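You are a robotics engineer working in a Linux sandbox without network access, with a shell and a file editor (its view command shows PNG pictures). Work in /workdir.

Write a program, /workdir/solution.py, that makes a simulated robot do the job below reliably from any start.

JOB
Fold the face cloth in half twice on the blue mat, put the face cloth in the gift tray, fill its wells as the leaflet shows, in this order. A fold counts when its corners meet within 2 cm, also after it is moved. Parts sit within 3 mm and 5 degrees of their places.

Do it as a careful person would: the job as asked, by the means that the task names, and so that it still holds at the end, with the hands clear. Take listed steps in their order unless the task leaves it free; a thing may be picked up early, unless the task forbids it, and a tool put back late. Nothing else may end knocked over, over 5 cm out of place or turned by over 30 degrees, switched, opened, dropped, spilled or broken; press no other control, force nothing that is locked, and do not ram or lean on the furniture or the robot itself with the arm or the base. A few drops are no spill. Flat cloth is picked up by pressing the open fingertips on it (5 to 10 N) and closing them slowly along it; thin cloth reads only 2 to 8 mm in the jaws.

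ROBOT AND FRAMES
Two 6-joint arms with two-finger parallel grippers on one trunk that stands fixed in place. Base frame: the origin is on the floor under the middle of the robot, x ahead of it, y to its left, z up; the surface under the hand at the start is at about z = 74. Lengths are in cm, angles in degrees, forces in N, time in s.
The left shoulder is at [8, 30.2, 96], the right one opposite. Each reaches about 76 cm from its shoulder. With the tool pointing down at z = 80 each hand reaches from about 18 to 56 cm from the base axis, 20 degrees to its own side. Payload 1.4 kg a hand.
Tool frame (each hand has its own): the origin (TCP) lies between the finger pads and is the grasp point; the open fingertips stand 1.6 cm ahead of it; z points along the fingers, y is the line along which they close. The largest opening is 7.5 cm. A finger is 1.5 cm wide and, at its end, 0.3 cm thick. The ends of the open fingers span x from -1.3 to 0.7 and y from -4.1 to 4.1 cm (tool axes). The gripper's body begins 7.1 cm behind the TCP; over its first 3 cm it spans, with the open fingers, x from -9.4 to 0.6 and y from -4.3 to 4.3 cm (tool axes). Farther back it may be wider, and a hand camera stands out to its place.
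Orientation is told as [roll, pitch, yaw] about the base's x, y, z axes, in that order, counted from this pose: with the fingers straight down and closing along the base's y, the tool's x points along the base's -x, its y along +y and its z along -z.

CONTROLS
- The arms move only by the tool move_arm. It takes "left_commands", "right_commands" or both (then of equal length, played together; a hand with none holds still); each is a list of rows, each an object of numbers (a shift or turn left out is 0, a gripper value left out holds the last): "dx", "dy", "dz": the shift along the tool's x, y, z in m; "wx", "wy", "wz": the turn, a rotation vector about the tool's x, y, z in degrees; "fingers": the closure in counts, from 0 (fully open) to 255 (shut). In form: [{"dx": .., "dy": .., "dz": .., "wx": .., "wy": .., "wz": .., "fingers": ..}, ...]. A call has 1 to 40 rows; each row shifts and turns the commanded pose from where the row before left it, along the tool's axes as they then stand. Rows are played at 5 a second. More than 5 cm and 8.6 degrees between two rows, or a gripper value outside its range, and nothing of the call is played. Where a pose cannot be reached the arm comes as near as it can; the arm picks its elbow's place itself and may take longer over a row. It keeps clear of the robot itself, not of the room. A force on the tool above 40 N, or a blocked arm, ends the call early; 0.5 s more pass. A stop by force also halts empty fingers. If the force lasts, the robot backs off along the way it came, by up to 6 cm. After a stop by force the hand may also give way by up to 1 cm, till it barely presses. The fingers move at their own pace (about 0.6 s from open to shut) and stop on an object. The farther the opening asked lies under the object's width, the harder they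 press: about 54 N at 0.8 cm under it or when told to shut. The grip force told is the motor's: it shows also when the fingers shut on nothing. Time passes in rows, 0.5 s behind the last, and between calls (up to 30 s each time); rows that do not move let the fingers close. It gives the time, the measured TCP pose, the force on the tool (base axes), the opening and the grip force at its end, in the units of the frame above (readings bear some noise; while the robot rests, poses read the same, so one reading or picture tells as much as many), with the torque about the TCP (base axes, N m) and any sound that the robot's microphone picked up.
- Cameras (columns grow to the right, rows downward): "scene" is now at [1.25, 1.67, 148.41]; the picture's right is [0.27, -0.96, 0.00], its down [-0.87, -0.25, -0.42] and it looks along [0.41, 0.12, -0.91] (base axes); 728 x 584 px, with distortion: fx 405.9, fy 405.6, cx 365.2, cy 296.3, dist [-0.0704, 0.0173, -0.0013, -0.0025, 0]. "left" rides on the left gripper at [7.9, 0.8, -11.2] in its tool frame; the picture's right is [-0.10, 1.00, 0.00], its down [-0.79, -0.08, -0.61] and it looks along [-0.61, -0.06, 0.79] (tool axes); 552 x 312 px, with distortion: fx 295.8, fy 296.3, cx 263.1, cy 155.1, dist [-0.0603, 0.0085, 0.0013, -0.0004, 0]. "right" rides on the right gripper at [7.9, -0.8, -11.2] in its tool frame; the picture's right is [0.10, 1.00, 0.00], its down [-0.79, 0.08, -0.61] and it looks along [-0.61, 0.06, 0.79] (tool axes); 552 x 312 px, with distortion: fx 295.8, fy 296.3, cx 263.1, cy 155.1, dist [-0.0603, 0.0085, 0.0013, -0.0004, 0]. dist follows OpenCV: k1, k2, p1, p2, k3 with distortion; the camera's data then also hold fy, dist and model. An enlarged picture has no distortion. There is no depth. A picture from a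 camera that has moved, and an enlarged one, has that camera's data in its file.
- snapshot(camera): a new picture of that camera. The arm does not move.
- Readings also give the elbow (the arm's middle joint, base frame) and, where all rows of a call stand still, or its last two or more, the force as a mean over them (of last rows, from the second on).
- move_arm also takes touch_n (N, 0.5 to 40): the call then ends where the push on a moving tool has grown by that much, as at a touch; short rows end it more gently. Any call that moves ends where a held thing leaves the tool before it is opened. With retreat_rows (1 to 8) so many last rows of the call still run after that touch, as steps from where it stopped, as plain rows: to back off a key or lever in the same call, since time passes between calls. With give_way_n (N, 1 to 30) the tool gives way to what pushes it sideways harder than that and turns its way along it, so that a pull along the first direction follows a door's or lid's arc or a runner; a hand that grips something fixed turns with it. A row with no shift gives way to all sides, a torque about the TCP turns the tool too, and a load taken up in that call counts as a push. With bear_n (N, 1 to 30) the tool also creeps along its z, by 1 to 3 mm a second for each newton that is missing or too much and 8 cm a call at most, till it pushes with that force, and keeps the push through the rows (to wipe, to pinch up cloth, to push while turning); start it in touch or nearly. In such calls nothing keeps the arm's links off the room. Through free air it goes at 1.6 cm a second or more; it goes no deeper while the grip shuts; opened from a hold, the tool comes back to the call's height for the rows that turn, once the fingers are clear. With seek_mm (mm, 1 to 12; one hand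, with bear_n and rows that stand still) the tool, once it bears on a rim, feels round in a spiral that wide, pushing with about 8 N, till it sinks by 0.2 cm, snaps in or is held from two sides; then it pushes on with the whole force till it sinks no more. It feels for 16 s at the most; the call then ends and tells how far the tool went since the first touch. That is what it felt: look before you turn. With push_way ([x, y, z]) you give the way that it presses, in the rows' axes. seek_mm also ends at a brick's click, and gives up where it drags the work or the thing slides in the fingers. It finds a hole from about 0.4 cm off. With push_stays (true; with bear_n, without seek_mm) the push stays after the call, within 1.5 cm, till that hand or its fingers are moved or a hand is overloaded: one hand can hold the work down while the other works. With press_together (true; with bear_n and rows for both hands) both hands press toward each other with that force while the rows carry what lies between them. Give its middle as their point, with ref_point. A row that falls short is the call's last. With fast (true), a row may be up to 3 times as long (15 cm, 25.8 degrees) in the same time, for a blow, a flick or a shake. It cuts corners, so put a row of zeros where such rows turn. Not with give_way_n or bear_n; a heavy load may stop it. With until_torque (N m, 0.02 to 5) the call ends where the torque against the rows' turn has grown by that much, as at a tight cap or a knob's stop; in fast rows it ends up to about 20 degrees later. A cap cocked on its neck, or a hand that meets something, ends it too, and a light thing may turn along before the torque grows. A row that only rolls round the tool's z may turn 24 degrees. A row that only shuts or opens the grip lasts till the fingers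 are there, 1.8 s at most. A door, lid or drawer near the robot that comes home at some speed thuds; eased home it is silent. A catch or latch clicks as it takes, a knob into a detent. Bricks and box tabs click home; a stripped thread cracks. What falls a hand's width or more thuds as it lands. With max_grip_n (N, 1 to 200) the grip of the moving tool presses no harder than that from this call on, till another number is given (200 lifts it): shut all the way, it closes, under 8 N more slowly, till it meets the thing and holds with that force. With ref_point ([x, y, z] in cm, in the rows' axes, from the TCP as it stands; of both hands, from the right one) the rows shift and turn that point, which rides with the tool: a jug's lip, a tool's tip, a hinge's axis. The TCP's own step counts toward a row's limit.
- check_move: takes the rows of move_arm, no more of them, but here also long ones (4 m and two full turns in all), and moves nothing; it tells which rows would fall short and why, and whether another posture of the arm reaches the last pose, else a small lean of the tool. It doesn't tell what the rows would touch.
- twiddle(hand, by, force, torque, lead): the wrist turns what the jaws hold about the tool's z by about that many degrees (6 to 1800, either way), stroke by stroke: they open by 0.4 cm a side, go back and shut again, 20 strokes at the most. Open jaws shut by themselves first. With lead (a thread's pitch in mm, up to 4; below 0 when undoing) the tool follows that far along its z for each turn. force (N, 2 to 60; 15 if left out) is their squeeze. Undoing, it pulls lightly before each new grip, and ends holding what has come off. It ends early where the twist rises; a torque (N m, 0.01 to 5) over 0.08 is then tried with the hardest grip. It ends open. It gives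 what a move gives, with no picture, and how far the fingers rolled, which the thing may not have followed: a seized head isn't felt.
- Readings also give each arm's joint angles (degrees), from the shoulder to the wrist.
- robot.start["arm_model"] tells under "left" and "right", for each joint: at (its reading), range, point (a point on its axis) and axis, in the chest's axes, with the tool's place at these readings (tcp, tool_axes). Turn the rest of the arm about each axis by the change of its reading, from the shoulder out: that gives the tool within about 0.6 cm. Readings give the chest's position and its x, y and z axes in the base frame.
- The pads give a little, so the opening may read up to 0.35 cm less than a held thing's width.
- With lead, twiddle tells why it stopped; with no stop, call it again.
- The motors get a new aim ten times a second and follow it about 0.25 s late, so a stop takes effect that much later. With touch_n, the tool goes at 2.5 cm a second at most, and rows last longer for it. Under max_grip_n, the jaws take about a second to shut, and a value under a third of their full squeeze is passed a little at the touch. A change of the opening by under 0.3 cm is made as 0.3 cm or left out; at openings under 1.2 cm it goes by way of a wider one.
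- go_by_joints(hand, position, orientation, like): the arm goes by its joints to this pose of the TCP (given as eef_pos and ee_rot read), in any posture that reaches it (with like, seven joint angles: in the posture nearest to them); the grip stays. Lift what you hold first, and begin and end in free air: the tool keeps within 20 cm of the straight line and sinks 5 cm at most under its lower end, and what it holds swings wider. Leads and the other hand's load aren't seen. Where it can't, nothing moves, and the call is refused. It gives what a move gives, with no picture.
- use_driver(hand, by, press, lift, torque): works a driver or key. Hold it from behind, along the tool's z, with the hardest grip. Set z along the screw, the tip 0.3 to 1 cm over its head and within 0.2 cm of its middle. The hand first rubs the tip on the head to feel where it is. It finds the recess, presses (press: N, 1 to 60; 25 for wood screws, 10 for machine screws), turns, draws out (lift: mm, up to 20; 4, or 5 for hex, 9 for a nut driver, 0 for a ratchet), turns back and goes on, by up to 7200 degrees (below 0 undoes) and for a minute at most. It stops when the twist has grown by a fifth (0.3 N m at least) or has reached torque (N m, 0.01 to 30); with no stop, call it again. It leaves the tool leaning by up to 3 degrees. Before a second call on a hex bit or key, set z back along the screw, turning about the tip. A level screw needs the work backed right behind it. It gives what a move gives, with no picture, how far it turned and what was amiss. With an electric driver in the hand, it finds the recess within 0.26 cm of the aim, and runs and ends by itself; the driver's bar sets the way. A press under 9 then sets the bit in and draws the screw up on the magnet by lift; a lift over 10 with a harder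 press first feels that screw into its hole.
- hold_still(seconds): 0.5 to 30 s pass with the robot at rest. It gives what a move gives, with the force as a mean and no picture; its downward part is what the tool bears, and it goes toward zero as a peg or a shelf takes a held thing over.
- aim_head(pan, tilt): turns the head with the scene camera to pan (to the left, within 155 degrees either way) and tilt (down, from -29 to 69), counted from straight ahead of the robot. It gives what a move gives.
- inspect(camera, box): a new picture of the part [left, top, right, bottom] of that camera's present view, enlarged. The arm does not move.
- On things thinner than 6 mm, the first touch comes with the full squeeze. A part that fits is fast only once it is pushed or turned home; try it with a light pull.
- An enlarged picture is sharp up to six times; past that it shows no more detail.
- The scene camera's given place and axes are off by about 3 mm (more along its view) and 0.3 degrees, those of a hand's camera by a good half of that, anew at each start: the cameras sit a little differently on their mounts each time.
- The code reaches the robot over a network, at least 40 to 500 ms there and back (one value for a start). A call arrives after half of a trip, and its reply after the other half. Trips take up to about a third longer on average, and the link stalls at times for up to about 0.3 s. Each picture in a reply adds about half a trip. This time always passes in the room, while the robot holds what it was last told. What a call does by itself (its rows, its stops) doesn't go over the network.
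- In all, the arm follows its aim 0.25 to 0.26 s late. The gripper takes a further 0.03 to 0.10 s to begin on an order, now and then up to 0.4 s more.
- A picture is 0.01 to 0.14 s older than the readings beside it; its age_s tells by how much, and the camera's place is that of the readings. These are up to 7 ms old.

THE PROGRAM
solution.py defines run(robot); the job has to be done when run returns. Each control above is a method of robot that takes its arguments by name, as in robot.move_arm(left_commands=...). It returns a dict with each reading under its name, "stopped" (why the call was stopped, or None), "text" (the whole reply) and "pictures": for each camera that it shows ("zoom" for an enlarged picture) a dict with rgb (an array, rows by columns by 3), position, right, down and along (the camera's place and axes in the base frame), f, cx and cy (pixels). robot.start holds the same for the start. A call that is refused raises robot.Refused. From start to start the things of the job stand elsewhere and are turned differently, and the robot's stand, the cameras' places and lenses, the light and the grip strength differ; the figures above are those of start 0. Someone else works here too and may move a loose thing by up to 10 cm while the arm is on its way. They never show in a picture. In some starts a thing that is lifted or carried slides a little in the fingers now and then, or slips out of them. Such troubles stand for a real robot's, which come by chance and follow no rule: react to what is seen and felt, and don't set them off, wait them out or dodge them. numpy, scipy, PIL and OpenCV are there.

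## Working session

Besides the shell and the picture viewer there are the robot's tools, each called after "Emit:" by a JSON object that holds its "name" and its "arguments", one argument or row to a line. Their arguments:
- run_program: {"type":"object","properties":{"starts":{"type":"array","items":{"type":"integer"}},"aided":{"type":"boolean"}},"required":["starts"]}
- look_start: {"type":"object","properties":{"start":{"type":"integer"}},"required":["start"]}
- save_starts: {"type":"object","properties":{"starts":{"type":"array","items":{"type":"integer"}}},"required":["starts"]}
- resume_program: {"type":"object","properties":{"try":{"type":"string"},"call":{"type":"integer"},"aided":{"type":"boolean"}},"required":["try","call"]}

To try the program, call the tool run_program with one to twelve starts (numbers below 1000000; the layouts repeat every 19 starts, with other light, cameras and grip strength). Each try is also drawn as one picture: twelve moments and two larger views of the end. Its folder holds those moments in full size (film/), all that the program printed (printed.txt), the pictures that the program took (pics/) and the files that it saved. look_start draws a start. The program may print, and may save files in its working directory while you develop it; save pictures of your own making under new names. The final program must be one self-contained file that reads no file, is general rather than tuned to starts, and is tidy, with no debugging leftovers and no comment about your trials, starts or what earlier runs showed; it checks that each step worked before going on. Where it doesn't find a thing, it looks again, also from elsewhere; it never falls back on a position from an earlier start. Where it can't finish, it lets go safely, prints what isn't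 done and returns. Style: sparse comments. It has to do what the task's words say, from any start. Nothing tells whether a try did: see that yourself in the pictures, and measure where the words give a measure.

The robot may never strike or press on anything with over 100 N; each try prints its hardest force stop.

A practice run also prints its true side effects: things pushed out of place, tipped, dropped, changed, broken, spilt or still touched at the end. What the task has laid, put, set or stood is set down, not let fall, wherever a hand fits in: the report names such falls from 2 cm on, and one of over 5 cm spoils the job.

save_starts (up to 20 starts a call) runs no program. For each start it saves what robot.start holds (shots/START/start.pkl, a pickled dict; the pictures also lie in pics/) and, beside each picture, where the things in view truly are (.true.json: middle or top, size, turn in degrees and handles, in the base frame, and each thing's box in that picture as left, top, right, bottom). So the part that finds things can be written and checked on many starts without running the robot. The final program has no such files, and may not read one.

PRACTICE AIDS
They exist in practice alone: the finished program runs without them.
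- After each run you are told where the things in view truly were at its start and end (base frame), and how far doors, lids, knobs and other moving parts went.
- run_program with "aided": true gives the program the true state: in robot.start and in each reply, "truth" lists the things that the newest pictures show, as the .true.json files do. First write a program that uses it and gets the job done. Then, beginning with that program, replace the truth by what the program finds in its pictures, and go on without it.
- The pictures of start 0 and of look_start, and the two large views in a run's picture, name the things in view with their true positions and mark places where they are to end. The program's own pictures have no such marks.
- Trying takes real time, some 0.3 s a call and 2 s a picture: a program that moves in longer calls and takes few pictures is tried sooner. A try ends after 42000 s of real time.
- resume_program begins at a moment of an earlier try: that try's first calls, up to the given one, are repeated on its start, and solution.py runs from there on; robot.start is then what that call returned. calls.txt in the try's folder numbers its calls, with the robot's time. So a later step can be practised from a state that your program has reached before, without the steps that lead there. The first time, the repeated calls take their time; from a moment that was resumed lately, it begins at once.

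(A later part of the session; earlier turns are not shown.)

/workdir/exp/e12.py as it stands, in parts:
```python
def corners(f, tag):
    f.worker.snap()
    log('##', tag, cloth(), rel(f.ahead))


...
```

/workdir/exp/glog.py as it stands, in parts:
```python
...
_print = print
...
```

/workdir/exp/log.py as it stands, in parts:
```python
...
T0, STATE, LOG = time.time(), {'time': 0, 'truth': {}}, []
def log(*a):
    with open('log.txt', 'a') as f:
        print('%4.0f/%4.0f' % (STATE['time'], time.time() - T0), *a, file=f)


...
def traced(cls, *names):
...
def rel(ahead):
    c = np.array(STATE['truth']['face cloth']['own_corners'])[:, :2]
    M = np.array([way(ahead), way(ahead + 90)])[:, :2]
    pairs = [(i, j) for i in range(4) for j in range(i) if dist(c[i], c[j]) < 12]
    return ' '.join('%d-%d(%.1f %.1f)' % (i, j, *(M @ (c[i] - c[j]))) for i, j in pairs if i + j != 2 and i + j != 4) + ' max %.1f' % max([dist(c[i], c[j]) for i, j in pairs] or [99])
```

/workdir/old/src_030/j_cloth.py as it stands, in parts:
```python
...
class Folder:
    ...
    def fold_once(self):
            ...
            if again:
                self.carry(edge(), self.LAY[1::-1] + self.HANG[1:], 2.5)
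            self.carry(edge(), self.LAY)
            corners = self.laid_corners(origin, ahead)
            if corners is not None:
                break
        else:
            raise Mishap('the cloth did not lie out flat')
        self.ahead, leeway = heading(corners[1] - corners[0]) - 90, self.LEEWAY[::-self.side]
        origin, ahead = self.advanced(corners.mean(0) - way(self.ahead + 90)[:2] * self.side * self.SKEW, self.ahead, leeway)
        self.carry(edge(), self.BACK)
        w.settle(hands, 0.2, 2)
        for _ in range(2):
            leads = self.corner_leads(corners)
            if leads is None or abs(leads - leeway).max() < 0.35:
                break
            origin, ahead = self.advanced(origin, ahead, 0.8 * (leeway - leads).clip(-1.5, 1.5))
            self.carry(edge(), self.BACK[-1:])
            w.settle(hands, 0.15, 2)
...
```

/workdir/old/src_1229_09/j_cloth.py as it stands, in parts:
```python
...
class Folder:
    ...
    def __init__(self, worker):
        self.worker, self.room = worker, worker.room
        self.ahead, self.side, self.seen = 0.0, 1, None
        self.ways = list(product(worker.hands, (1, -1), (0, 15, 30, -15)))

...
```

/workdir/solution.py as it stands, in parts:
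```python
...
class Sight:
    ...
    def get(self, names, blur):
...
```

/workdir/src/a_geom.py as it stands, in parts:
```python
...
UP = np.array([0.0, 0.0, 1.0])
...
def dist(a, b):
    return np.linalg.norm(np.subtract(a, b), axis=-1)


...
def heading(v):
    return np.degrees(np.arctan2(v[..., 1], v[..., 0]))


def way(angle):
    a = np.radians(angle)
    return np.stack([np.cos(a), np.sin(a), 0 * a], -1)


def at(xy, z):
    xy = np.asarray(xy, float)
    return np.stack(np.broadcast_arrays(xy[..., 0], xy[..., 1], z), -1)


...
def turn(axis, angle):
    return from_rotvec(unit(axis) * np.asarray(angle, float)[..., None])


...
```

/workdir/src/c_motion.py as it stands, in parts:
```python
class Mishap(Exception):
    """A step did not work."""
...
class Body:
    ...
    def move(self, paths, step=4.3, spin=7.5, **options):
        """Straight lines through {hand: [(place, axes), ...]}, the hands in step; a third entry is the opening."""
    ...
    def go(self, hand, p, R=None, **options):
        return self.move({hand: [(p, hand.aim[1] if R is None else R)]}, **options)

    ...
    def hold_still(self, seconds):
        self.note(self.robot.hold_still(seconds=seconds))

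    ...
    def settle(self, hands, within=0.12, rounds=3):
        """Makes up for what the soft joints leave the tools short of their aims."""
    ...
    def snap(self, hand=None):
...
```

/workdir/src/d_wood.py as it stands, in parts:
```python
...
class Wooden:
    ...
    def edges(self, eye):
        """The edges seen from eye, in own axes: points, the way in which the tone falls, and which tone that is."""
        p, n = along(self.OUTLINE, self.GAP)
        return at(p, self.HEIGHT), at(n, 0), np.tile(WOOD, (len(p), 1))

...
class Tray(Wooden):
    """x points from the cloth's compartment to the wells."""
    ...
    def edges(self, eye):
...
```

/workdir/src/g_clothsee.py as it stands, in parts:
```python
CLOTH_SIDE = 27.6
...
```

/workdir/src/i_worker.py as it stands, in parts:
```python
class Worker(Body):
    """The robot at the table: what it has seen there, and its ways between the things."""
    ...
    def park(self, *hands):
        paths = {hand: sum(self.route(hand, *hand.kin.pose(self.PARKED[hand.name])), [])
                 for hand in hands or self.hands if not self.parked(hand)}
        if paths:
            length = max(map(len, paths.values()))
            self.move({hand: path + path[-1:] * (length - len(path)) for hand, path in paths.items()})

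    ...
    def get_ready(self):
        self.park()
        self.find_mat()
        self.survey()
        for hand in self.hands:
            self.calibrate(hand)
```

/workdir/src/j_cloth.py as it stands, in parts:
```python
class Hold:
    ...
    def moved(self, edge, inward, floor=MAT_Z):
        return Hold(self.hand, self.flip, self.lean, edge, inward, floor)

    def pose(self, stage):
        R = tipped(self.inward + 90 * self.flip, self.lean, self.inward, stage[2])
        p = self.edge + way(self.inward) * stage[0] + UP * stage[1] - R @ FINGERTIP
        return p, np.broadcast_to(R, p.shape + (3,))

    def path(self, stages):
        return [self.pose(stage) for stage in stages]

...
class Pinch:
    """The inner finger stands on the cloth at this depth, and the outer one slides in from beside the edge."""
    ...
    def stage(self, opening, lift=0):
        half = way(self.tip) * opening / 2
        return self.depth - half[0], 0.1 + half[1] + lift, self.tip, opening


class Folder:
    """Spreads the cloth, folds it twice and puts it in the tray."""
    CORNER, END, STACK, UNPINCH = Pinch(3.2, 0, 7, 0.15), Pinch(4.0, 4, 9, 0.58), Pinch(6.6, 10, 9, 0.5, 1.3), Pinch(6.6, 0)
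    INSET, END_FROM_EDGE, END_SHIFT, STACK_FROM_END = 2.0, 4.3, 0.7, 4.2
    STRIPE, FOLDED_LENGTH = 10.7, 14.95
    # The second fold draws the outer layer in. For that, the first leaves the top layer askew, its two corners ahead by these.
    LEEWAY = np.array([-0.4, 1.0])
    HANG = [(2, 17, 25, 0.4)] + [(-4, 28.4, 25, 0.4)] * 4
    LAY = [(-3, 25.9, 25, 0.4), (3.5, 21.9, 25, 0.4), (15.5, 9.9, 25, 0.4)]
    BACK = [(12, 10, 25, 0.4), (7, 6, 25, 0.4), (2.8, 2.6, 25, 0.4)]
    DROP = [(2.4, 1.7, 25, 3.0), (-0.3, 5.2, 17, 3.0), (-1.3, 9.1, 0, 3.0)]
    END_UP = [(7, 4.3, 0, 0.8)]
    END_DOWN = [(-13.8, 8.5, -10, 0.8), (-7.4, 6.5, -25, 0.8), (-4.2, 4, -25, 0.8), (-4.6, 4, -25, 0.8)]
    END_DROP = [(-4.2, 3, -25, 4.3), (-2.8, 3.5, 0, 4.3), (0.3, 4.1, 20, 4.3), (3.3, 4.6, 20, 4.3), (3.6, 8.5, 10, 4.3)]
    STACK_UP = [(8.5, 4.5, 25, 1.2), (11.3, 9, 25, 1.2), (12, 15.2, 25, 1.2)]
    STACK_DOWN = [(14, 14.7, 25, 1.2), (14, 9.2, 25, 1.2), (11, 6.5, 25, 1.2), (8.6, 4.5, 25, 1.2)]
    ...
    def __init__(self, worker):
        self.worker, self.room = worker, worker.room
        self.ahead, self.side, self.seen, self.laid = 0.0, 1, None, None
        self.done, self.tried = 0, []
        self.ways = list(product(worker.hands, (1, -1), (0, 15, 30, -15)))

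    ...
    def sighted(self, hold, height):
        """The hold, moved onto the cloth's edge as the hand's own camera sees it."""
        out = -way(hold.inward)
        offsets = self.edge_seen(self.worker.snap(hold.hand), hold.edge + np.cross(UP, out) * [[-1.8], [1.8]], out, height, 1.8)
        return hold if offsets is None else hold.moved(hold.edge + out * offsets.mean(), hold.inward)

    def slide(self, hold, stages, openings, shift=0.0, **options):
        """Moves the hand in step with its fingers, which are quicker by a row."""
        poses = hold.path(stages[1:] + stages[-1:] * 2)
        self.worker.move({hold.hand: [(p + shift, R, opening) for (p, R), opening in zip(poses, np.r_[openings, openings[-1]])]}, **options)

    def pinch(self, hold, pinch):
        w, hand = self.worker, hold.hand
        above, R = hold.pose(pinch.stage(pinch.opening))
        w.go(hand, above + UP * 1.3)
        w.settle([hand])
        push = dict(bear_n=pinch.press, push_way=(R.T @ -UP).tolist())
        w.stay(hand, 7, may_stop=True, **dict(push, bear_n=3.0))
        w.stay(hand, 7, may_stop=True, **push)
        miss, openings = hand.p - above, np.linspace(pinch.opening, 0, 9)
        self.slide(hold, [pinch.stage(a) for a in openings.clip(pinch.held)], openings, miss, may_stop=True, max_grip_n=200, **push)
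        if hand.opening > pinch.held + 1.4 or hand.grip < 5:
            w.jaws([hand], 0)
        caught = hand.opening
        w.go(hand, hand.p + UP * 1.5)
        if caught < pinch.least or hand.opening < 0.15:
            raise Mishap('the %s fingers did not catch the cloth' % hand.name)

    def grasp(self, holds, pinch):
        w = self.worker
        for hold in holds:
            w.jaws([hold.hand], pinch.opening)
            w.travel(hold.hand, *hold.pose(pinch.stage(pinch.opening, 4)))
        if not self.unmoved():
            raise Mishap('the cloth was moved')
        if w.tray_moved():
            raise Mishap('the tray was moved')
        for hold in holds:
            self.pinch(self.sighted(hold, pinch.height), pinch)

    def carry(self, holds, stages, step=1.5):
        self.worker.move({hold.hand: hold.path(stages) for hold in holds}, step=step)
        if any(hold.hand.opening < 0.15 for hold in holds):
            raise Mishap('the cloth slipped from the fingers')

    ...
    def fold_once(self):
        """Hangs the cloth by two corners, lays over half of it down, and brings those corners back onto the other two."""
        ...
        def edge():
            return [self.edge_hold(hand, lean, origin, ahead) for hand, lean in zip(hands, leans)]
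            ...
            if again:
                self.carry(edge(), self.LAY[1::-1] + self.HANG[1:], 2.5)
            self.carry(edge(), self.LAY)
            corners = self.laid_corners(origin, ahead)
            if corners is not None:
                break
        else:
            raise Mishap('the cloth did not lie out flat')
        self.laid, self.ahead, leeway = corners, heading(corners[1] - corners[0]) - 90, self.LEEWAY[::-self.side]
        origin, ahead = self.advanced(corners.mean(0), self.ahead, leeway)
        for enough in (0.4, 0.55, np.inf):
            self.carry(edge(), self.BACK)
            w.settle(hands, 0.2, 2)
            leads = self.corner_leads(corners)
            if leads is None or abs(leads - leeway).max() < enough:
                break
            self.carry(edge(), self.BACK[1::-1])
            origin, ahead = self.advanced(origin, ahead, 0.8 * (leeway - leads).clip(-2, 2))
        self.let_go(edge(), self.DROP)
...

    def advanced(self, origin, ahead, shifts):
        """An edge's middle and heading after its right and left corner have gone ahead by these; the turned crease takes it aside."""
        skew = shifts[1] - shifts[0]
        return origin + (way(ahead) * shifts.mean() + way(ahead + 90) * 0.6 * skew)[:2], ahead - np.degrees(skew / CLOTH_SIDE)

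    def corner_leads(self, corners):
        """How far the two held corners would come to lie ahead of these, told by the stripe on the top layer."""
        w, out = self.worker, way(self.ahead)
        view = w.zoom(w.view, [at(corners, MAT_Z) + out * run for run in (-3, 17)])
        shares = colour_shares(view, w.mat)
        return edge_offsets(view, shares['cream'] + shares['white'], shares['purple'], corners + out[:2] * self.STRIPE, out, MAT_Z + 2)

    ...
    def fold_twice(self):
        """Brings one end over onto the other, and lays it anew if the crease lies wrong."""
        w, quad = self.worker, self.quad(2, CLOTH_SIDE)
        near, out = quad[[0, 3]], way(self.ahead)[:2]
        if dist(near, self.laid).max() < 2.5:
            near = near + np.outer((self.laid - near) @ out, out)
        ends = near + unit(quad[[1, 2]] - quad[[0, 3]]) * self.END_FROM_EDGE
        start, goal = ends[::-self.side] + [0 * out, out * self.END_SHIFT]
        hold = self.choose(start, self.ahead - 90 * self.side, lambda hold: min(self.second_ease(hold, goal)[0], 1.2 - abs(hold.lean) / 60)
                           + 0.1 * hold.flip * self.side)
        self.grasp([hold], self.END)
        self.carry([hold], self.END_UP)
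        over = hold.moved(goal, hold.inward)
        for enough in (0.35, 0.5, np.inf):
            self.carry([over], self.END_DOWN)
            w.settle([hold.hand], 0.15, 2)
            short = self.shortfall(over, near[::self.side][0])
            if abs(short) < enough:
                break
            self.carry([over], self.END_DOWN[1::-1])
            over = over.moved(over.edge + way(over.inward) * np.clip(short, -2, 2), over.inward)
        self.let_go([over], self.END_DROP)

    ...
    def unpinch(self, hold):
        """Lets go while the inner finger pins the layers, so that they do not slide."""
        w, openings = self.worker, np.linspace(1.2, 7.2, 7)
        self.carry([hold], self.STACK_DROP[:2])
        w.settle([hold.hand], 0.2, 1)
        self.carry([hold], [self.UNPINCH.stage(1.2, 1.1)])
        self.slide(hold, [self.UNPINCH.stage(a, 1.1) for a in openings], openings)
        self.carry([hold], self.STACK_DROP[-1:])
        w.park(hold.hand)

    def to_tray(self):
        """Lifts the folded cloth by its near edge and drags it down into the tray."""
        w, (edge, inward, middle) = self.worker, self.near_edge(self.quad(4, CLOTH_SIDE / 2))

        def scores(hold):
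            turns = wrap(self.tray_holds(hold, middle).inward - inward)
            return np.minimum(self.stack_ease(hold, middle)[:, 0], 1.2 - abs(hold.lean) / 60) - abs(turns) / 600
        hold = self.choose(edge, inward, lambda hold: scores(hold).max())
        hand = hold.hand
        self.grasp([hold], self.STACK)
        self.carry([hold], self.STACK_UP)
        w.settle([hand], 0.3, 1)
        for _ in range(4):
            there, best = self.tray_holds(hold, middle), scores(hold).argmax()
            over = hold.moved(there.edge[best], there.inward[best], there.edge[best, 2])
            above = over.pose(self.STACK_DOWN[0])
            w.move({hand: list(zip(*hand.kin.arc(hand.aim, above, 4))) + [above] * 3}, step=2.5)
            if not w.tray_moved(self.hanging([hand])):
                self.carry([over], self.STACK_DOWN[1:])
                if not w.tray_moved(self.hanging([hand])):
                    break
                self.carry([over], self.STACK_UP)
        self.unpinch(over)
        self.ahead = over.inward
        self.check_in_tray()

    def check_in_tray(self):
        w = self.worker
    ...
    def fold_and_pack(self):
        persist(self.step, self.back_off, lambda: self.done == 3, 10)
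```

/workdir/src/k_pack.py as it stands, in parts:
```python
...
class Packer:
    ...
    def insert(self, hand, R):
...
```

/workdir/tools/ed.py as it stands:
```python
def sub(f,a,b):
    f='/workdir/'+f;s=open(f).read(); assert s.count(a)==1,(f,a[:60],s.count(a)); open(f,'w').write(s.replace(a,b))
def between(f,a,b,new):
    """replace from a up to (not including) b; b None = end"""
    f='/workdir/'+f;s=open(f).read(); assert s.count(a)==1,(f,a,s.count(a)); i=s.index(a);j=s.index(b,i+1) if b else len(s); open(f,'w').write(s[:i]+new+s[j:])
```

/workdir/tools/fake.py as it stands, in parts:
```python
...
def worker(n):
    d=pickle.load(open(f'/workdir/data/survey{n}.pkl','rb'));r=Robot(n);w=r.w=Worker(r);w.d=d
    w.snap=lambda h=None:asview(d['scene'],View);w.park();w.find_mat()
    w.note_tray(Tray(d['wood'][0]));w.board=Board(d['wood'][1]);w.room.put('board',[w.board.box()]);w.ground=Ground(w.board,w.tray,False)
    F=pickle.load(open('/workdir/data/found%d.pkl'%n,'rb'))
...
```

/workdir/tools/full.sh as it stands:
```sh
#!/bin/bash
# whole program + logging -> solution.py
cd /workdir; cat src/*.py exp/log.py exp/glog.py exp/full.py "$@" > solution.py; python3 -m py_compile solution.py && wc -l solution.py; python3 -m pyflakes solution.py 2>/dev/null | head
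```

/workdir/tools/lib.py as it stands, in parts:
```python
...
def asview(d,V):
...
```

```bash
cd /workdir && cp -r src old/src_031 && python3 - <<'EOF'
import sys; sys.path.insert(0,'tools')
from ed import *
f='src/j_cloth.py'
sub(f,"Pinch(4.0, 4, 9, 0.58), Pinch(6.6, 10, 9, 0.5, 1.3)","Pinch(4.0, 4, 9, 0.58), Pinch(6.6, 10, 9, 0.5, 1.3)")
sub(f,"""    INSET, END_FROM_EDGE, END_SHIFT, STACK_FROM_END = 2.0, 4.3, 0.7, 4.2
    STRIPE, FOLDED_LENGTH = 10.7, 14.95
    # The second fold draws the outer layer in. For that, the first leaves the top layer askew, its two corners ahead by these.
    LEEWAY = np.array([-0.4, 1.0])
""","""    INSET, END_FROM_EDGE, END_SHIFT, STACK_FROM_END = 2.0, 4.3, 0.2, 4.2
    STRIPE, FOLDED_LENGTH, EVEN_GRIP, KNOCK = 10.7, 14.95, (0.55, 0.85), 3.0
    # The second fold draws the outer layer in. For that, the first leaves the top layer askew: its corners ahead by these, and aside.
    LEEWAY, ASIDE = np.array([-0.4, 1.0]), 1.05
""")
sub(f,"self.ahead, self.side, self.seen, self.laid = 0.0, 1, None, None","self.ahead, self.side, self.seen = 0.0, 1, None")
sub(f,"""        caught = hand.opening
        w.go(hand, hand.p + UP * 1.5)
        if caught < pinch.least or hand.opening < 0.15:
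            raise Mishap('the %s fingers did not catch the cloth' % hand.name)

    def grasp(self, holds, pinch):
""","""        caught = hand.opening
        w.go(hand, hand.p + UP * 1.5)
        return caught > pinch.least and hand.opening > 0.15

    def put_back(self, hold, pinch):
        openings = np.linspace(0.8, pinch.opening, 6)
        self.worker.move({hold.hand: hold.path([pinch.stage(0.8, 0.5)])})
        self.slide(hold, [pinch.stage(a, 0.5) for a in openings], openings, may_stop=True)
        self.worker.move({hold.hand: hold.path([pinch.stage(pinch.opening, 4)])}, step=2)

    def grasp(self, holds, pinch, wanted=(0.0, 7.5)):
        \"\"\"Pinches the cloth; anew if the fingers do not hold the wanted thickness.\"\"\"
""")
sub(f,"""        for hold in holds:
            self.pinch(self.sighted(hold, pinch.height), pinch)
""","""        for hold in holds:
            for last in (False, False, True):
                hold = self.sighted(hold, pinch.height)
                if self.pinch(hold, pinch) and (last or wanted[0] < hold.hand.opening < wanted[1]):
                    break
                self.put_back(hold, pinch)
            else:
                raise Mishap('the %s fingers did not catch the cloth' % hold.hand.name)
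""")
sub(f,"""        self.laid, self.ahead, leeway = corners, heading(corners[1] - corners[0]) - 90, self.LEEWAY[::-self.side]
        origin, ahead = self.advanced(corners.mean(0), self.ahead, leeway)
""","""        self.ahead, leeway = heading(corners[1] - corners[0]) - 90, self.LEEWAY[::-self.side]
        origin, ahead = self.advanced(corners.mean(0) - way(self.ahead + 90)[:2] * self.side * self.ASIDE, self.ahead, leeway)
""")
between(f,"    def advanced(","    def corner_leads(","""    def advanced(self, origin, ahead, shifts):
        \"\"\"An edge's middle and heading after its right and left corner have gone ahead by these.\"\"\"
        return origin + way(ahead)[:2] * shifts.mean(), ahead - np.degrees((shifts[1] - shifts[0]) / CLOTH_SIDE)

""")
sub(f,"""        if dist(near, self.laid).max() < 2.5:
            near = near + np.outer((self.laid - near) @ out, out)
""","")
sub(f,"self.grasp([hold], self.END)","self.grasp([hold], self.END, self.EVEN_GRIP)")
sub(f,"""        self.carry([hold], self.STACK_DROP[-1:])
        w.park(hold.hand)
""","""        self.carry([hold], self.STACK_DROP[-1:])

    def knock_up(self, hold, middle):
        \"\"\"Drags the stack by its top into the compartment's corner, whose walls even its edges.\"\"\"
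        w, hand = self.worker, hold.hand
        start, end = (hold.moved(hold.edge + turn(UP, hold.inward) @ at(middle - np.sign(middle) * run, 0), hold.inward, hold.edge[2])
                      for run in (0, self.KNOCK))
        w.move({hand: [(*start.pose((0, 5, 0)), 0)]})
        w.move({hand: start.path([(0, 1.2, 0)])}, step=1.5)
        w.settle([hand], 0.15, 1)
        w.move({hand: end.path([(0, 1.2, 0)] * 2 + [(0, 2.5, 0), (0, 6, 0)])}, step=0.8)
""")
sub(f,"""        self.unpinch(over)
        self.ahead = over.inward
""","""        self.unpinch(over)
        self.knock_up(over, middle)
        w.park(hand)
        self.ahead = over.inward
""")
EOF
cat src/a_geom.py | sed -n 1,80p
```

```text
import copy
from contextlib import suppress
from itertools import product

import cv2
import numpy as np
from scipy import ndimage as ndi
from scipy.optimize import least_squares
from scipy.spatial.transform import Rotation

UP = np.array([0.0, 0.0, 1.0])
DOWN_POSE = np.diag([-1.0, 1.0, -1.0])


def unit(v):
    v = np.asarray(v, float)
    return v / np.maximum(np.linalg.norm(v, axis=-1, keepdims=True), 1e-9)


def dist(a, b):
    return np.linalg.norm(np.subtract(a, b), axis=-1)


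def dot(a, b):
    return (a * b).sum(-1)


def wrap(angle, period=360.0):
    return (angle + period / 2) % period - period / 2


def heading(v):
    return np.degrees(np.arctan2(v[..., 1], v[..., 0]))


def way(angle):
    a = np.radians(angle)
    return np.stack([np.cos(a), np.sin(a), 0 * a], -1)


def at(xy, z):
    xy = np.asarray(xy, float)
    return np.stack(np.broadcast_arrays(xy[..., 0], xy[..., 1], z), -1)


def grid(*ranges):
    """All combinations of these values, one a row."""
    return np.stack(np.meshgrid(*ranges, indexing='ij'), -1).reshape(-1, len(ranges)).astype(float)


def apply(R, v):
    return (R @ np.asarray(v, float)[..., None])[..., 0]


def turn(axis, angle):
    return from_rotvec(unit(axis) * np.asarray(angle, float)[..., None])


def from_rotvec(v):
    v = np.radians(v)
    if v.ndim == 1:
        return cv2.Rodrigues(v)[0]
    return Rotation.from_rotvec(v.reshape(-1, 3)).as_matrix().reshape(v.shape + (3,))


def tilt_of(R):
    return np.degrees(np.arccos(np.clip(R[..., 2, 2], -1, 1)))


def to_rotvec(R):
    return np.degrees(Rotation.from_matrix(R).as_rotvec())


def from_rpy(rpy):
    return Rotation.from_euler('xyz', rpy, degrees=True).as_matrix() @ DOWN_POSE


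def to_rpy(R):
    return Rotation.from_matrix(R @ DOWN_POSE).as_euler('xyz', degrees=True)
```

```bash
cd /workdir && cat > exp/e14.py <<'EOF'

_knock = Folder.knock_up
traced(Folder, 'put_back')


def in_tray(f, tag):
    f.worker.snap()
    t = STATE['truth'].get('gift tray')
    if not t or 'face cloth' not in STATE['truth']:
        return
    c = np.array(STATE['truth']['face cloth']['own_corners'], float)
    mid = np.array(t['centre']) + turn(UP, t['yaw'] + 90) @ Tray.COMPARTMENT
    loc = (c - mid) @ turn(UP, f.ahead)
    log('##', tag, *('%d(%.1f %.1f %.1f)' % (i, *loc[i, :2], c[i, 2] - 74) for i in (1, 2, 3, 0)), rel(f.ahead).split(') ')[-1], 't%.1f' % STATE['truth']['face cloth']['top_z'])


def knock_up(self, hold, middle):
    self.ahead = hold.inward
    in_tray(self, 'laid')
    done = 0.0
    for run in (2.4, 0.8, 0.8):
        self.KNOCK = run
        _knock(self, hold, middle - np.sign(middle) * min(done, 2.6))
        done += run
        in_tray(self, 'knock %.1f' % done)
    self.worker.hold_still(6)
    in_tray(self, 'later')


Folder.knock_up = knock_up


def _run(robot):
    w = Worker(robot)
    f = Folder(w)
    w.get_ready()
    f.fold_and_pack()
EOF
cat > tools/dry1.txt <<'EOF'
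Folder.END.least=Folder.STACK.least=0
Worker.tray_moved=lambda s,h=():False
Folder.unmoved=lambda s:True
w.snap=lambda h=None:asview(w.d['scene'],View)
L=[]
def lc(s,o,a):
    L[:]=[o+way(a+90*k)[:2]*14 for k in (-1,1)];return np.array(L)
Folder.laid_corners=lc
it=iter([np.array([1.,2.]),np.array([0.,0.]),np.array([1.,1.])])
Folder.corner_leads=lambda s,c:next(it)
f.fold_once();_print('fold1',w.robot.calls,w.robot.rows,f.side,f.ahead,L)
o=way(f.ahead)[:2]
Folder.quad=lambda s,n,l:np.array([L[0],L[0]+15*o,L[1]+15*o,L[1]])
it2=iter([np.array([.5,.5]),np.array([.6,.5])]*19)
_es=Folder.edge_seen
def es(s,*a):
    _es(s,*a);return next(it2)
Folder.edge_seen=es
f.fold_twice();_print('fold2',w.robot.calls,w.robot.rows)
m=np.mean(L,0);a,b=(L[0],m) if f.side>0 else (m,L[1])
Folder.quad=lambda s,n,l:np.array([a,a+15*o,b+15*o,b])
Folder.check_in_tray=lambda s:None
f.to_tray();_print('tray',w.robot.calls,w.robot.rows)
EOF
tools/full.sh exp/e14.py && cat tools/dry.py && python3 tools/dry.py "$(cat tools/dry1.txt)" 0 2>&1 | tail -12; tail -32 log.txt | cut -c1-150
```

```text
2501 solution.py
"""dry run of solution.py's experiment functions on the fake robot: dry.py 'code using w, f'"""
import sys,os; sys.path.insert(0,'/workdir/tools')
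exec(open('/workdir/tools/fake.py').read())
w=worker(int(sys.argv[2]) if len(sys.argv)>2 else 0)
os.makedirs('/tmp/dry',exist_ok=True); os.chdir('/tmp/dry'); open('log.txt','w')
_mv=Robot.move_arm
def mv(s,**k):
    o=_mv(s,**k); o.update(left_force=[0,0,0],right_force=[0,0,0],text='',time=0); return o
Robot.move_arm=mv
load('z_run'); src=open('/workdir/solution.py').read()
exec(src[src.index('import pickle, time, traceback'):])
remember(dict(truth=w.d['truth'])); f=Folder(w)
exec(sys.argv[1]); _print(open('log.txt').read()[-1500:])
fold1 27 260 1 0.0 [array([34.5,  8.8]), array([34.5, 36.8])]
fold2 60 480
Traceback (most recent call last):
  File "/workdir/tools/dry.py", line 13, in <module>
    exec(sys.argv[1]); _print(open('log.txt').read()[-1500:])
    ~~~~^^^^^^^^^^^^^
  File "<string>", line 23, in <module>
  File "<string>", line 164, in wrapper
  File "j_cloth", line 437, in to_tray
  File "<string>", line 247, in knock_up
  File "c_motion", line 156, in hold_still
AttributeError: 'Robot' object has no attribute 'hold_still'tail: cannot open 'log.txt' for reading: No such file or directory
```

Emit:
{"name": "run_program", "arguments": {
  "starts": [152,153,154,155,156,157,160,162,164,165,167,170],
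  "aided": true
}}

```text
start 152: the program ran to its end; ended at 288 s after 152 calls; force stops 0; side effects: none; picture: runs/032_start152/film.png
truly, at the start (base frame, cm): face cloth middle [45.6, 27.1, 76.1], its own corners [[46.9, 34.5, 74.4], [40.1, 27.3, 74.3], [44.8, 13.0, 74.3], [54.4, 34.1, 74.4]], 34% lying open; blue mat top [57.2, 22.0, 74.0], turned 90.0 degrees; gift tray top [37.0, -9.7, 74.5], turned 95.0 degrees; gift tray middle [43.5, -9.1, 75.4], turned -85.0 degrees; bath oil bottle middle [40.7, 49.9, 78.7], turned -36.0 degrees; balm tin middle [43.1, 42.6, 75.4], turned 86.0 degrees; bath fizzer middle [44.4, 63.6, 76.5], turned 33.0 degrees; lilac soap middle [51.5, 64.0, 77.2], turned -8.0 degrees; nail brush middle [48.8, 44.1, 76.2], turned -83.0 degrees; goods board middle [40.9, 57.4, 74.4], turned -93.0 degrees
truly, at the end (base frame, cm): face cloth middle [37.1, -12.1, 75.7], its own corners [[31.0, -18.8, 76.1], [32.0, -18.8, 74.8], [32.7, -19.3, 75.2], [31.2, -19.4, 75.6]], 27% lying open; blue mat top [57.2, 22.0, 74.0], turned 90.0 degrees; gift tray top [37.0, -9.7, 74.5], turned 95.0 degrees; gift tray middle [43.5, -9.1, 75.4], turned -85.0 degrees; bath oil bottle middle [40.7, 49.9, 78.7], turned -36.0 degrees; balm tin middle [43.1, 42.6, 75.4], turned 86.0 degrees; bath fizzer middle [44.4, 63.6, 76.5], turned 33.0 degrees; lilac soap middle [51.5, 64.0, 77.2], turned -8.0 degrees; nail brush middle [48.8, 44.1, 76.2], turned -83.0 degrees; teal t-shirt middle [42.2, -79.0, 76.2], its own corners (two of the hem, then the upper outer ends) [[37.1, -81.3, 74.3], [42.6, -78.4, 74.2], [45.4, -85.2, 74.1], [37.8, -67.5, 74.1]], the middle of its top edge [46.7, -75.5, 74.2], 22% lying open

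start 153: the program ran to its end; ended at 265 s after 154 calls; force stops 0; side effects: none; picture: runs/032_start153/film.png
truly, at the start (base frame, cm): face cloth middle [34.3, 17.5, 76.2], its own corners [[35.4, 25.1, 74.8], [28.9, 17.5, 74.3], [34.0, 3.3, 74.3], [42.2, 24.9, 74.4]], 33% lying open; blue mat top [52.2, 22.0, 74.0], turned 90.0 degrees; gift tray top [28.3, -13.9, 74.5], turned 93.0 degrees; gift tray middle [34.8, -13.6, 75.4], turned -87.0 degrees; bath oil bottle middle [30.9, 39.8, 77.8], turned 45.0 degrees; balm tin middle [29.3, 50.2, 76.3], turned 160.0 degrees; lilac soap middle [44.6, 64.3, 77.2], turned 126.0 degrees; nail brush middle [42.6, 43.8, 76.4], turned 56.0 degrees; goods board middle [33.0, 55.0, 74.4], turned -90.0 degrees
truly, at the end (base frame, cm): face cloth middle [27.7, -16.4, 75.7], its own corners [[21.4, -22.4, 76.3], [22.1, -23.4, 74.8], [22.8, -23.5, 75.3], [21.9, -23.6, 75.9]], 26% lying open; blue mat top [52.2, 22.0, 74.0], turned 90.0 degrees; gift tray top [28.3, -13.9, 74.5], turned 93.0 degrees; gift tray middle [34.8, -13.6, 75.4], turned -87.0 degrees; bath oil bottle middle [30.9, 39.8, 77.8], turned 45.0 degrees; balm tin middle [29.3, 50.2, 76.3], turned 160.0 degrees; bath fizzer middle [21.6, 63.4, 76.5], turned 139.0 degrees; lilac soap middle [44.6, 64.3, 77.2], turned 126.0 degrees; nail brush middle [42.6, 43.8, 76.4], turned 56.0 degrees; teal t-shirt middle [37.2, -79.0, 76.2], its own corners (two of the hem, then the upper outer ends) [[32.1, -81.3, 74.3], [37.6, -78.4, 74.2], [40.4, -85.2, 74.1], [32.8, -67.5, 74.1]], the middle of its top edge [41.7, -75.5, 74.2], 22% lying open

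start 154: the program ran to its end; ended at 341 s after 192 calls; force stops 0; side effects: none; picture: runs/032_start154/film.png
truly, at the start (base frame, cm): face cloth middle [37.6, 26.1, 76.2], its own corners [[39.1, 33.0, 74.3], [32.2, 25.8, 74.3], [38.3, 12.5, 74.8], [45.4, 33.9, 74.4]], 33% lying open; blue mat top [52.2, 32.0, 74.0], turned 90.0 degrees; gift tray top [26.8, 0.9, 74.5], turned 96.0 degrees; gift tray middle [33.3, 1.6, 75.4], turned -84.0 degrees; bath oil bottle middle [38.3, 64.3, 78.7], turned 126.0 degrees; balm tin middle [34.3, 51.0, 75.4], turned 40.0 degrees; bath fizzer middle [30.9, 69.9, 76.5], turned 87.0 degrees; lilac soap middle [42.8, 74.5, 77.2], turned -133.0 degrees; nail brush middle [28.9, 59.2, 76.6], turned 22.0 degrees; goods board middle [33.5, 64.6, 74.4], turned -85.0 degrees
truly, at the end (base frame, cm): face cloth middle [28.1, 3.8, 75.8], its own corners [[33.9, 11.0, 77.0], [33.4, 10.2, 75.2], [32.3, 10.8, 75.1], [33.1, 10.9, 75.4]], 26% lying open; blue mat top [52.2, 32.0, 74.0], turned 90.0 degrees; gift tray top [26.8, 0.9, 74.5], turned 96.0 degrees; gift tray middle [33.3, 1.6, 75.4], turned -84.0 degrees; bath oil bottle middle [38.3, 64.3, 78.7], turned 126.0 degrees; balm tin middle [34.3, 51.0, 75.4], turned 40.0 degrees; bath fizzer middle [30.9, 69.9, 76.5], turned 87.0 degrees; lilac soap middle [42.8, 74.5, 77.2], turned -133.0 degrees; nail brush middle [28.9, 59.2, 76.6], turned 22.0 degrees; teal t-shirt middle [37.2, -69.0, 76.2], its own corners (two of the hem, then the upper outer ends) [[32.1, -71.3, 74.3], [37.6, -68.4, 74.2], [40.4, -75.2, 74.1], [32.8, -57.5, 74.1]], the middle of its top edge [41.7, -65.5, 74.2], 22% lying open

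start 155: the program ran to its end; ended at 299 s after 156 calls; force stops 0; side effects: none; picture: runs/032_start155/film.png
truly, at the start (base frame, cm): face cloth middle [38.0, 17.7, 76.2], its own corners [[41.5, 24.7, 74.3], [33.3, 19.3, 74.3], [34.2, 3.9, 74.3], [48.1, 21.7, 74.5]], 33% lying open; blue mat top [52.2, 17.0, 74.0], turned 90.0 degrees; gift tray top [31.8, -14.4, 74.5], turned 75.0 degrees; gift tray middle [38.1, -16.0, 75.4], turned -105.0 degrees; bath oil bottle middle [28.8, 32.2, 77.8], turned -138.0 degrees; balm tin middle [24.7, 39.6, 76.0], turned 166.0 degrees; bath fizzer middle [33.1, 61.0, 76.1], turned 176.0 degrees; lilac soap middle [45.6, 55.7, 77.2], turned -45.0 degrees; nail brush middle [37.7, 32.6, 75.7], turned -44.0 degrees; goods board middle [33.0, 50.0, 74.4], turned -90.0 degrees; gift set leaflet middle [73.2, 13.4, 87.3], turned -78.0 degrees
truly, at the end (base frame, cm): face cloth middle [30.9, -16.4, 75.8], its own corners [[23.3, -21.4, 77.6], [25.6, -21.0, 74.8], [24.5, -22.0, 76.4], [23.2, -22.5, 77.3]], 27% lying open; blue mat top [52.2, 17.0, 74.0], turned 90.0 degrees; gift tray top [31.8, -14.4, 74.5], turned 75.0 degrees; gift tray middle [38.1, -16.0, 75.4], turned -105.0 degrees; bath oil bottle middle [28.8, 32.2, 77.8], turned -138.0 degrees; balm tin middle [24.7, 39.6, 76.0], turned 166.0 degrees; bath fizzer middle [33.1, 61.0, 76.1], turned 176.0 degrees; lilac soap middle [45.6, 55.7, 77.2], turned -45.0 degrees; nail brush middle [37.7, 32.6, 75.7], turned -44.0 degrees

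start 156: the program ran to its end; ended at 289 s after 177 calls; force stops 0; side effects: none; picture: runs/032_start156/film.png
truly, at the start (base frame, cm): face cloth middle [38.9, 7.5, 76.0], its own corners [[41.4, 14.5, 74.3], [33.5, 8.8, 74.3], [36.0, -6.6, 74.3], [49.2, 13.2, 74.4]], 35% lying open; blue mat top [52.2, 12.0, 74.0], turned 90.0 degrees; gift tray top [28.5, -18.9, 74.5], turned 98.0 degrees; gift tray middle [35.0, -18.0, 75.4], turned -82.0 degrees; bath oil bottle middle [27.8, 30.5, 77.8], turned 175.0 degrees; balm tin middle [36.3, 29.6, 75.4], turned -171.0 degrees; bath fizzer middle [40.6, 51.4, 76.5], turned -91.0 degrees; lilac soap middle [27.6, 53.6, 77.2], turned -163.0 degrees; nail brush middle [34.5, 36.7, 76.6], turned 157.0 degrees; goods board middle [35.8, 45.3, 74.4], turned -90.0 degrees
truly, at the end (base frame, cm): face cloth middle [28.9, -21.7, 75.8], its own corners [[23.8, -29.2, 77.3], [24.1, -28.3, 74.9], [24.8, -28.8, 75.1], [23.6, -29.0, 75.6]], 26% lying open; blue mat top [52.2, 12.0, 74.0], turned 90.0 degrees; gift tray top [28.5, -19.0, 74.5], turned 98.0 degrees; gift tray middle [35.0, -18.0, 75.4], turned -82.0 degrees; bath oil bottle middle [27.8, 30.5, 77.8], turned 175.0 degrees; balm tin middle [36.3, 29.6, 75.4], turned -171.0 degrees; bath fizzer middle [40.6, 51.4, 76.5], turned -91.0 degrees; lilac soap middle [27.6, 53.6, 77.2], turned -163.0 degrees; nail brush middle [34.5, 36.7, 76.6], turned 157.0 degrees

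start 157: the program ran to its end; ended at 376 s after 183 calls; force stops 0; side effects: none; picture: runs/032_start157/film.png
truly, at the start (base frame, cm): face cloth middle [34.0, 16.1, 76.2], its own corners [[36.6, 23.2, 74.4], [28.7, 16.7, 74.3], [31.8, 3.0, 76.2], [44.1, 21.4, 74.4]], 34% lying open; blue mat top [52.2, 22.0, 74.0], turned 90.0 degrees; gift tray top [32.3, -7.3, 74.5], turned 86.0 degrees; gift tray middle [38.8, -7.8, 75.4], turned -94.0 degrees; bath oil bottle middle [24.4, 37.4, 77.8], turned -69.0 degrees; balm tin middle [37.2, 38.8, 75.4], turned -76.0 degrees; bath fizzer middle [20.2, 68.6, 76.1], turned -158.0 degrees; lilac soap middle [41.7, 60.8, 77.2], turned -74.0 degrees; nail brush middle [43.8, 47.4, 76.6], turned 7.0 degrees; goods board middle [33.8, 57.7, 74.4], turned -98.0 degrees
truly, at the end (base frame, cm): face cloth middle [30.1, -6.7, 75.7], its own corners [[24.0, 0.1, 76.0], [24.3, -0.4, 74.8], [23.4, -1.6, 75.3], [23.7, 0.2, 75.4]], 26% lying open; blue mat top [52.2, 22.0, 74.0], turned 90.0 degrees; gift tray top [32.3, -7.3, 74.5], turned 86.0 degrees; gift tray middle [38.8, -7.8, 75.4], turned -94.0 degrees; bath oil bottle middle [24.4, 37.4, 77.8], turned -69.0 degrees; balm tin middle [37.2, 38.8, 75.4], turned -76.0 degrees; bath fizzer middle [20.2, 68.6, 76.1], turned -158.0 degrees; lilac soap middle [41.7, 60.8, 77.2], turned -74.0 degrees; nail brush middle [43.8, 47.4, 76.6], turned 7.0 degrees; teal t-shirt middle [37.2, -79.0, 76.2], its own corners (two of the hem, then the upper outer ends) [[32.2, -81.3, 74.3], [37.6, -78.4, 74.2], [40.5, -85.2, 74.1], [32.8, -67.5, 74.1]], the middle of its top edge [41.8, -75.5, 74.2], 22% lying open

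start 160: the program ran to its end; ended at 333 s after 173 calls; force stops 0; side effects: none; picture: runs/032_start160/film.png
truly, at the start (base frame, cm): face cloth middle [34.2, 9.8, 76.2], its own corners [[36.8, 16.9, 74.8], [28.9, 10.5, 74.3], [31.7, -4.2, 74.3], [43.5, 15.4, 74.4]], 33% lying open; blue mat top [52.2, 12.0, 74.0], turned 90.0 degrees; gift tray top [32.2, -21.6, 74.5], turned 91.0 degrees; gift tray middle [38.7, -21.5, 75.4], turned -89.0 degrees; bath oil bottle middle [42.5, 29.4, 77.8], turned 71.0 degrees; balm tin middle [32.7, 27.6, 75.4], turned 137.0 degrees; bath fizzer middle [20.2, 55.8, 76.2], turned -132.0 degrees; lilac soap middle [43.4, 55.9, 77.0], turned -76.0 degrees; nail brush middle [24.9, 33.7, 76.3], turned -118.0 degrees; goods board middle [34.1, 45.4, 74.4], turned -91.0 degrees
truly, at the end (base frame, cm): face cloth middle [31.6, -24.3, 75.7], its own corners [[25.5, -30.7, 76.4], [26.3, -31.0, 74.8], [27.2, -31.0, 75.3], [25.6, -31.0, 75.6]], 26% lying open; blue mat top [52.2, 12.0, 74.0], turned 90.0 degrees; gift tray top [32.2, -21.6, 74.5], turned 91.0 degrees; gift tray middle [38.7, -21.5, 75.4], turned -89.0 degrees; bath oil bottle middle [42.5, 29.4, 77.8], turned 71.0 degrees; balm tin middle [32.7, 27.6, 75.4], turned 137.0 degrees; bath fizzer middle [20.2, 55.8, 76.2], turned -132.0 degrees; lilac soap middle [43.4, 55.9, 77.0], turned -76.0 degrees; nail brush middle [24.9, 33.7, 76.3], turned -118.0 degrees

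start 162: the program ran to its end; ended at 260 s after 153 calls; force stops 0; side effects: none; picture: runs/032_start162/film.png
truly, at the start (base frame, cm): face cloth middle [41.5, 27.1, 76.3], its own corners [[46.2, 32.1, 74.3], [37.1, 29.1, 74.3], [36.1, 14.2, 74.3], [51.7, 30.0, 74.4]], 31% lying open; blue mat top [62.2, 27.0, 74.0], turned 90.0 degrees; gift tray top [40.9, -1.0, 74.5], turned 73.0 degrees; gift tray middle [47.1, -3.0, 75.4], turned -107.0 degrees; bath oil bottle middle [43.0, 58.2, 78.7], turned -131.0 degrees; balm tin middle [35.7, 51.4, 76.3], turned -60.0 degrees; bath fizzer middle [42.0, 64.5, 76.5], turned 114.0 degrees; lilac soap middle [49.2, 65.7, 77.2], turned 178.0 degrees; nail brush middle [44.5, 48.4, 76.4], turned 105.0 degrees; goods board middle [43.5, 59.6, 74.4], turned -91.0 degrees
truly, at the end (base frame, cm): face cloth middle [39.7, -3.1, 75.7], its own corners [[31.3, -6.7, 76.0], [32.1, -7.8, 74.9], [32.6, -8.1, 75.4], [31.2, -7.4, 75.3]], 27% lying open; blue mat top [62.2, 27.0, 74.0], turned 90.0 degrees; gift tray top [40.9, -1.0, 74.5], turned 73.0 degrees; gift tray middle [47.1, -3.0, 75.4], turned -107.0 degrees; bath oil bottle middle [43.0, 58.2, 78.7], turned -131.0 degrees; balm tin middle [35.7, 51.4, 76.3], turned -60.0 degrees; bath fizzer middle [42.0, 64.5, 76.5], turned 114.0 degrees; lilac soap middle [49.2, 65.7, 77.2], turned 178.0 degrees; nail brush middle [44.5, 48.4, 76.4], turned 105.0 degrees; teal t-shirt middle [47.2, -74.0, 76.2], its own corners (two of the hem, then the upper outer ends) [[42.2, -76.3, 74.3], [47.6, -73.4, 74.2], [50.5, -80.2, 74.1], [42.8, -62.5, 74.1]], the middle of its top edge [51.7, -70.5, 74.2], 22% lying open

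start 164: the program ran to its end; ended at 362 s after 200 calls; force stops 0; side effects: none; picture: runs/032_start164/film.png
truly, at the start (base frame, cm): face cloth middle [40.4, 30.4, 76.3], its own corners [[40.1, 38.1, 74.3], [35.7, 29.2, 74.3], [44.3, 16.9, 74.3], [46.4, 39.0, 74.5]], 31% lying open; blue mat top [62.2, 32.0, 74.0], turned 90.0 degrees; gift tray top [36.2, 0.3, 74.5], turned 95.0 degrees; gift tray middle [42.7, 0.8, 75.4], turned -85.0 degrees; bath oil bottle middle [53.3, 60.9, 78.7], turned 32.0 degrees; balm tin middle [53.8, 47.2, 75.4], turned -156.0 degrees; bath fizzer middle [31.9, 69.5, 76.1], turned -31.0 degrees; lilac soap middle [45.7, 70.8, 77.2], turned 24.0 degrees; nail brush middle [40.9, 48.1, 75.7], turned -12.0 degrees; goods board middle [47.0, 66.5, 74.4], turned -83.0 degrees
truly, at the end (base frame, cm): face cloth middle [36.0, -1.4, 75.8], its own corners [[29.3, -8.3, 75.8], [29.7, -6.2, 74.8], [30.1, -7.4, 74.8], [29.3, -9.2, 74.8]], 28% lying open; blue mat top [62.2, 32.0, 74.0], turned 90.0 degrees; gift tray top [36.2, 0.3, 74.5], turned 95.0 degrees; gift tray middle [42.7, 0.8, 75.4], turned -85.0 degrees; bath oil bottle middle [53.3, 60.9, 78.7], turned 32.0 degrees; balm tin middle [53.8, 47.2, 75.4], turned -156.0 degrees; bath fizzer middle [31.9, 69.5, 76.1], turned -31.0 degrees; lilac soap middle [45.7, 70.8, 77.2], turned 24.0 degrees; nail brush middle [40.9, 48.1, 75.7], turned -12.0 degrees; teal t-shirt middle [47.2, -69.0, 76.2], its own corners (two of the hem, then the upper outer ends) [[42.1, -71.3, 74.3], [47.6, -68.4, 74.2], [50.4, -75.2, 74.1], [42.8, -57.5, 74.1]], the middle of its top edge [51.7, -65.5, 74.2], 22% lying open

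start 165: the program ran to its end; ended at 338 s after 172 calls; force stops 0; side effects: none; picture: runs/032_start165/film.png
truly, at the start (base frame, cm): face cloth middle [38.1, 2.6, 76.1], its own corners [[40.6, 9.6, 74.6], [32.6, 3.9, 74.3], [35.4, -9.6, 77.2], [47.4, 8.6, 74.4]], 33% lying open; blue mat top [52.2, 12.0, 74.0], turned 90.0 degrees; gift tray top [28.7, -19.6, 74.5], turned 88.0 degrees; gift tray middle [35.2, -19.8, 75.4], turned -92.0 degrees; bath oil bottle middle [29.7, 30.3, 75.6], turned -3.0 degrees; balm tin middle [32.9, 27.0, 75.4], turned -143.0 degrees; bath fizzer middle [44.7, 52.5, 76.5], turned 172.0 degrees; nail brush middle [42.6, 45.2, 76.6], turned 162.0 degrees; goods board middle [33.0, 45.3, 74.4], turned -94.0 degrees
truly, at the end (base frame, cm): face cloth middle [28.4, -22.1, 75.7], its own corners [[22.0, -28.4, 76.3], [22.9, -28.5, 74.8], [23.9, -28.8, 75.2], [22.0, -28.7, 75.6]], 26% lying open; blue mat top [52.2, 12.0, 74.0], turned 90.0 degrees; gift tray top [28.7, -19.6, 74.5], turned 88.0 degrees; gift tray middle [35.2, -19.8, 75.4], turned -92.0 degrees; bath oil bottle middle [29.7, 30.3, 75.6], turned -3.0 degrees; balm tin middle [32.9, 27.0, 75.4], turned -143.0 degrees; bath fizzer middle [44.7, 52.5, 76.5], turned 172.0 degrees; lilac soap middle [15.5, 55.6, 75.2], turned -86.0 degrees; nail brush middle [42.6, 45.2, 76.6], turned 162.0 degrees

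start 167: the program ran to its end; ended at 325 s after 170 calls; force stops 0; side effects: none; picture: runs/032_start167/film.png
truly, at the start (base frame, cm): face cloth middle [32.1, 27.2, 76.2], its own corners [[36.8, 32.5, 74.6], [27.0, 29.7, 74.3], [26.6, 14.2, 74.3], [42.4, 30.4, 74.4]], 33% lying open; blue mat top [52.2, 27.0, 74.0], turned 90.0 degrees; gift tray top [30.3, -6.2, 74.5], turned 88.0 degrees; gift tray middle [36.8, -6.4, 75.4], turned -92.0 degrees; bath oil bottle middle [43.2, 43.4, 77.8], turned 32.0 degrees; balm tin middle [24.0, 53.2, 76.3], turned -88.0 degrees; bath fizzer middle [26.1, 66.4, 76.5], turned 53.0 degrees; lilac soap middle [45.5, 62.4, 77.2], turned 78.0 degrees; nail brush middle [38.9, 51.6, 76.6], turned -37.0 degrees; goods board middle [32.9, 58.5, 74.4], turned -88.0 degrees
truly, at the end (base frame, cm): face cloth middle [29.6, -8.7, 75.7], its own corners [[22.3, -13.7, 76.3], [23.3, -14.8, 74.8], [23.4, -15.2, 75.3], [22.3, -15.0, 75.7]], 27% lying open; blue mat top [52.2, 27.0, 74.0], turned 90.0 degrees; gift tray top [30.3, -6.2, 74.5], turned 88.0 degrees; gift tray middle [36.8, -6.4, 75.4], turned -92.0 degrees; bath oil bottle middle [43.2, 43.4, 77.8], turned 32.0 degrees; balm tin middle [24.0, 53.2, 76.3], turned -88.0 degrees; bath fizzer middle [26.1, 66.4, 76.5], turned 53.0 degrees; lilac soap middle [45.5, 62.4, 77.2], turned 78.0 degrees; nail brush middle [38.9, 51.6, 76.6], turned -37.0 degrees; teal t-shirt middle [37.2, -74.0, 76.2], its own corners (two of the hem, then the upper outer ends) [[32.2, -76.3, 74.3], [37.6, -73.4, 74.2], [40.5, -80.2, 74.1], [32.8, -62.5, 74.1]], the middle of its top edge [41.7, -70.5, 74.2], 22% lying open

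start 170: the program ran to its end; ended at 265 s after 165 calls; force stops 0; side effects: none; picture: runs/032_start170/film.png
truly, at the start (base frame, cm): face cloth middle [42.5, 12.3, 76.4], its own corners [[42.9, 20.1, 74.4], [38.2, 11.6, 74.3], [45.6, -1.2, 74.3], [49.3, 20.3, 74.4]], 31% lying open; blue mat top [52.2, 17.0, 74.0], turned 90.0 degrees; gift tray top [29.3, -10.7, 74.5], turned 77.0 degrees; gift tray middle [35.6, -12.1, 75.4], turned -103.0 degrees; bath oil bottle middle [40.2, 32.9, 77.8], turned -117.0 degrees; balm tin middle [43.2, 39.1, 75.9], turned 92.0 degrees; bath fizzer middle [18.3, 55.4, 76.1], turned 65.0 degrees; lilac soap middle [47.5, 58.2, 77.0], turned -136.0 degrees; nail brush middle [36.6, 49.2, 76.6], turned 7.0 degrees; goods board middle [33.0, 50.0, 74.4], turned -90.0 degrees
truly, at the end (base frame, cm): face cloth middle [28.6, -12.3, 75.7], its own corners [[21.0, -17.6, 76.1], [21.9, -16.8, 74.8], [22.5, -18.5, 74.8], [21.4, -18.3, 74.8]], 27% lying open; blue mat top [52.2, 17.0, 74.0], turned 90.0 degrees; gift tray top [29.3, -10.7, 74.5], turned 77.0 degrees; gift tray middle [35.6, -12.1, 75.4], turned -103.0 degrees; bath oil bottle middle [40.2, 32.9, 77.8], turned -117.0 degrees; balm tin middle [43.2, 39.1, 75.9], turned 92.0 degrees; bath fizzer middle [18.3, 55.4, 76.1], turned 65.0 degrees; lilac soap middle [47.5, 58.2, 77.0], turned -136.0 degrees; nail brush middle [36.6, 49.2, 76.6], turned 7.0 degrees
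```

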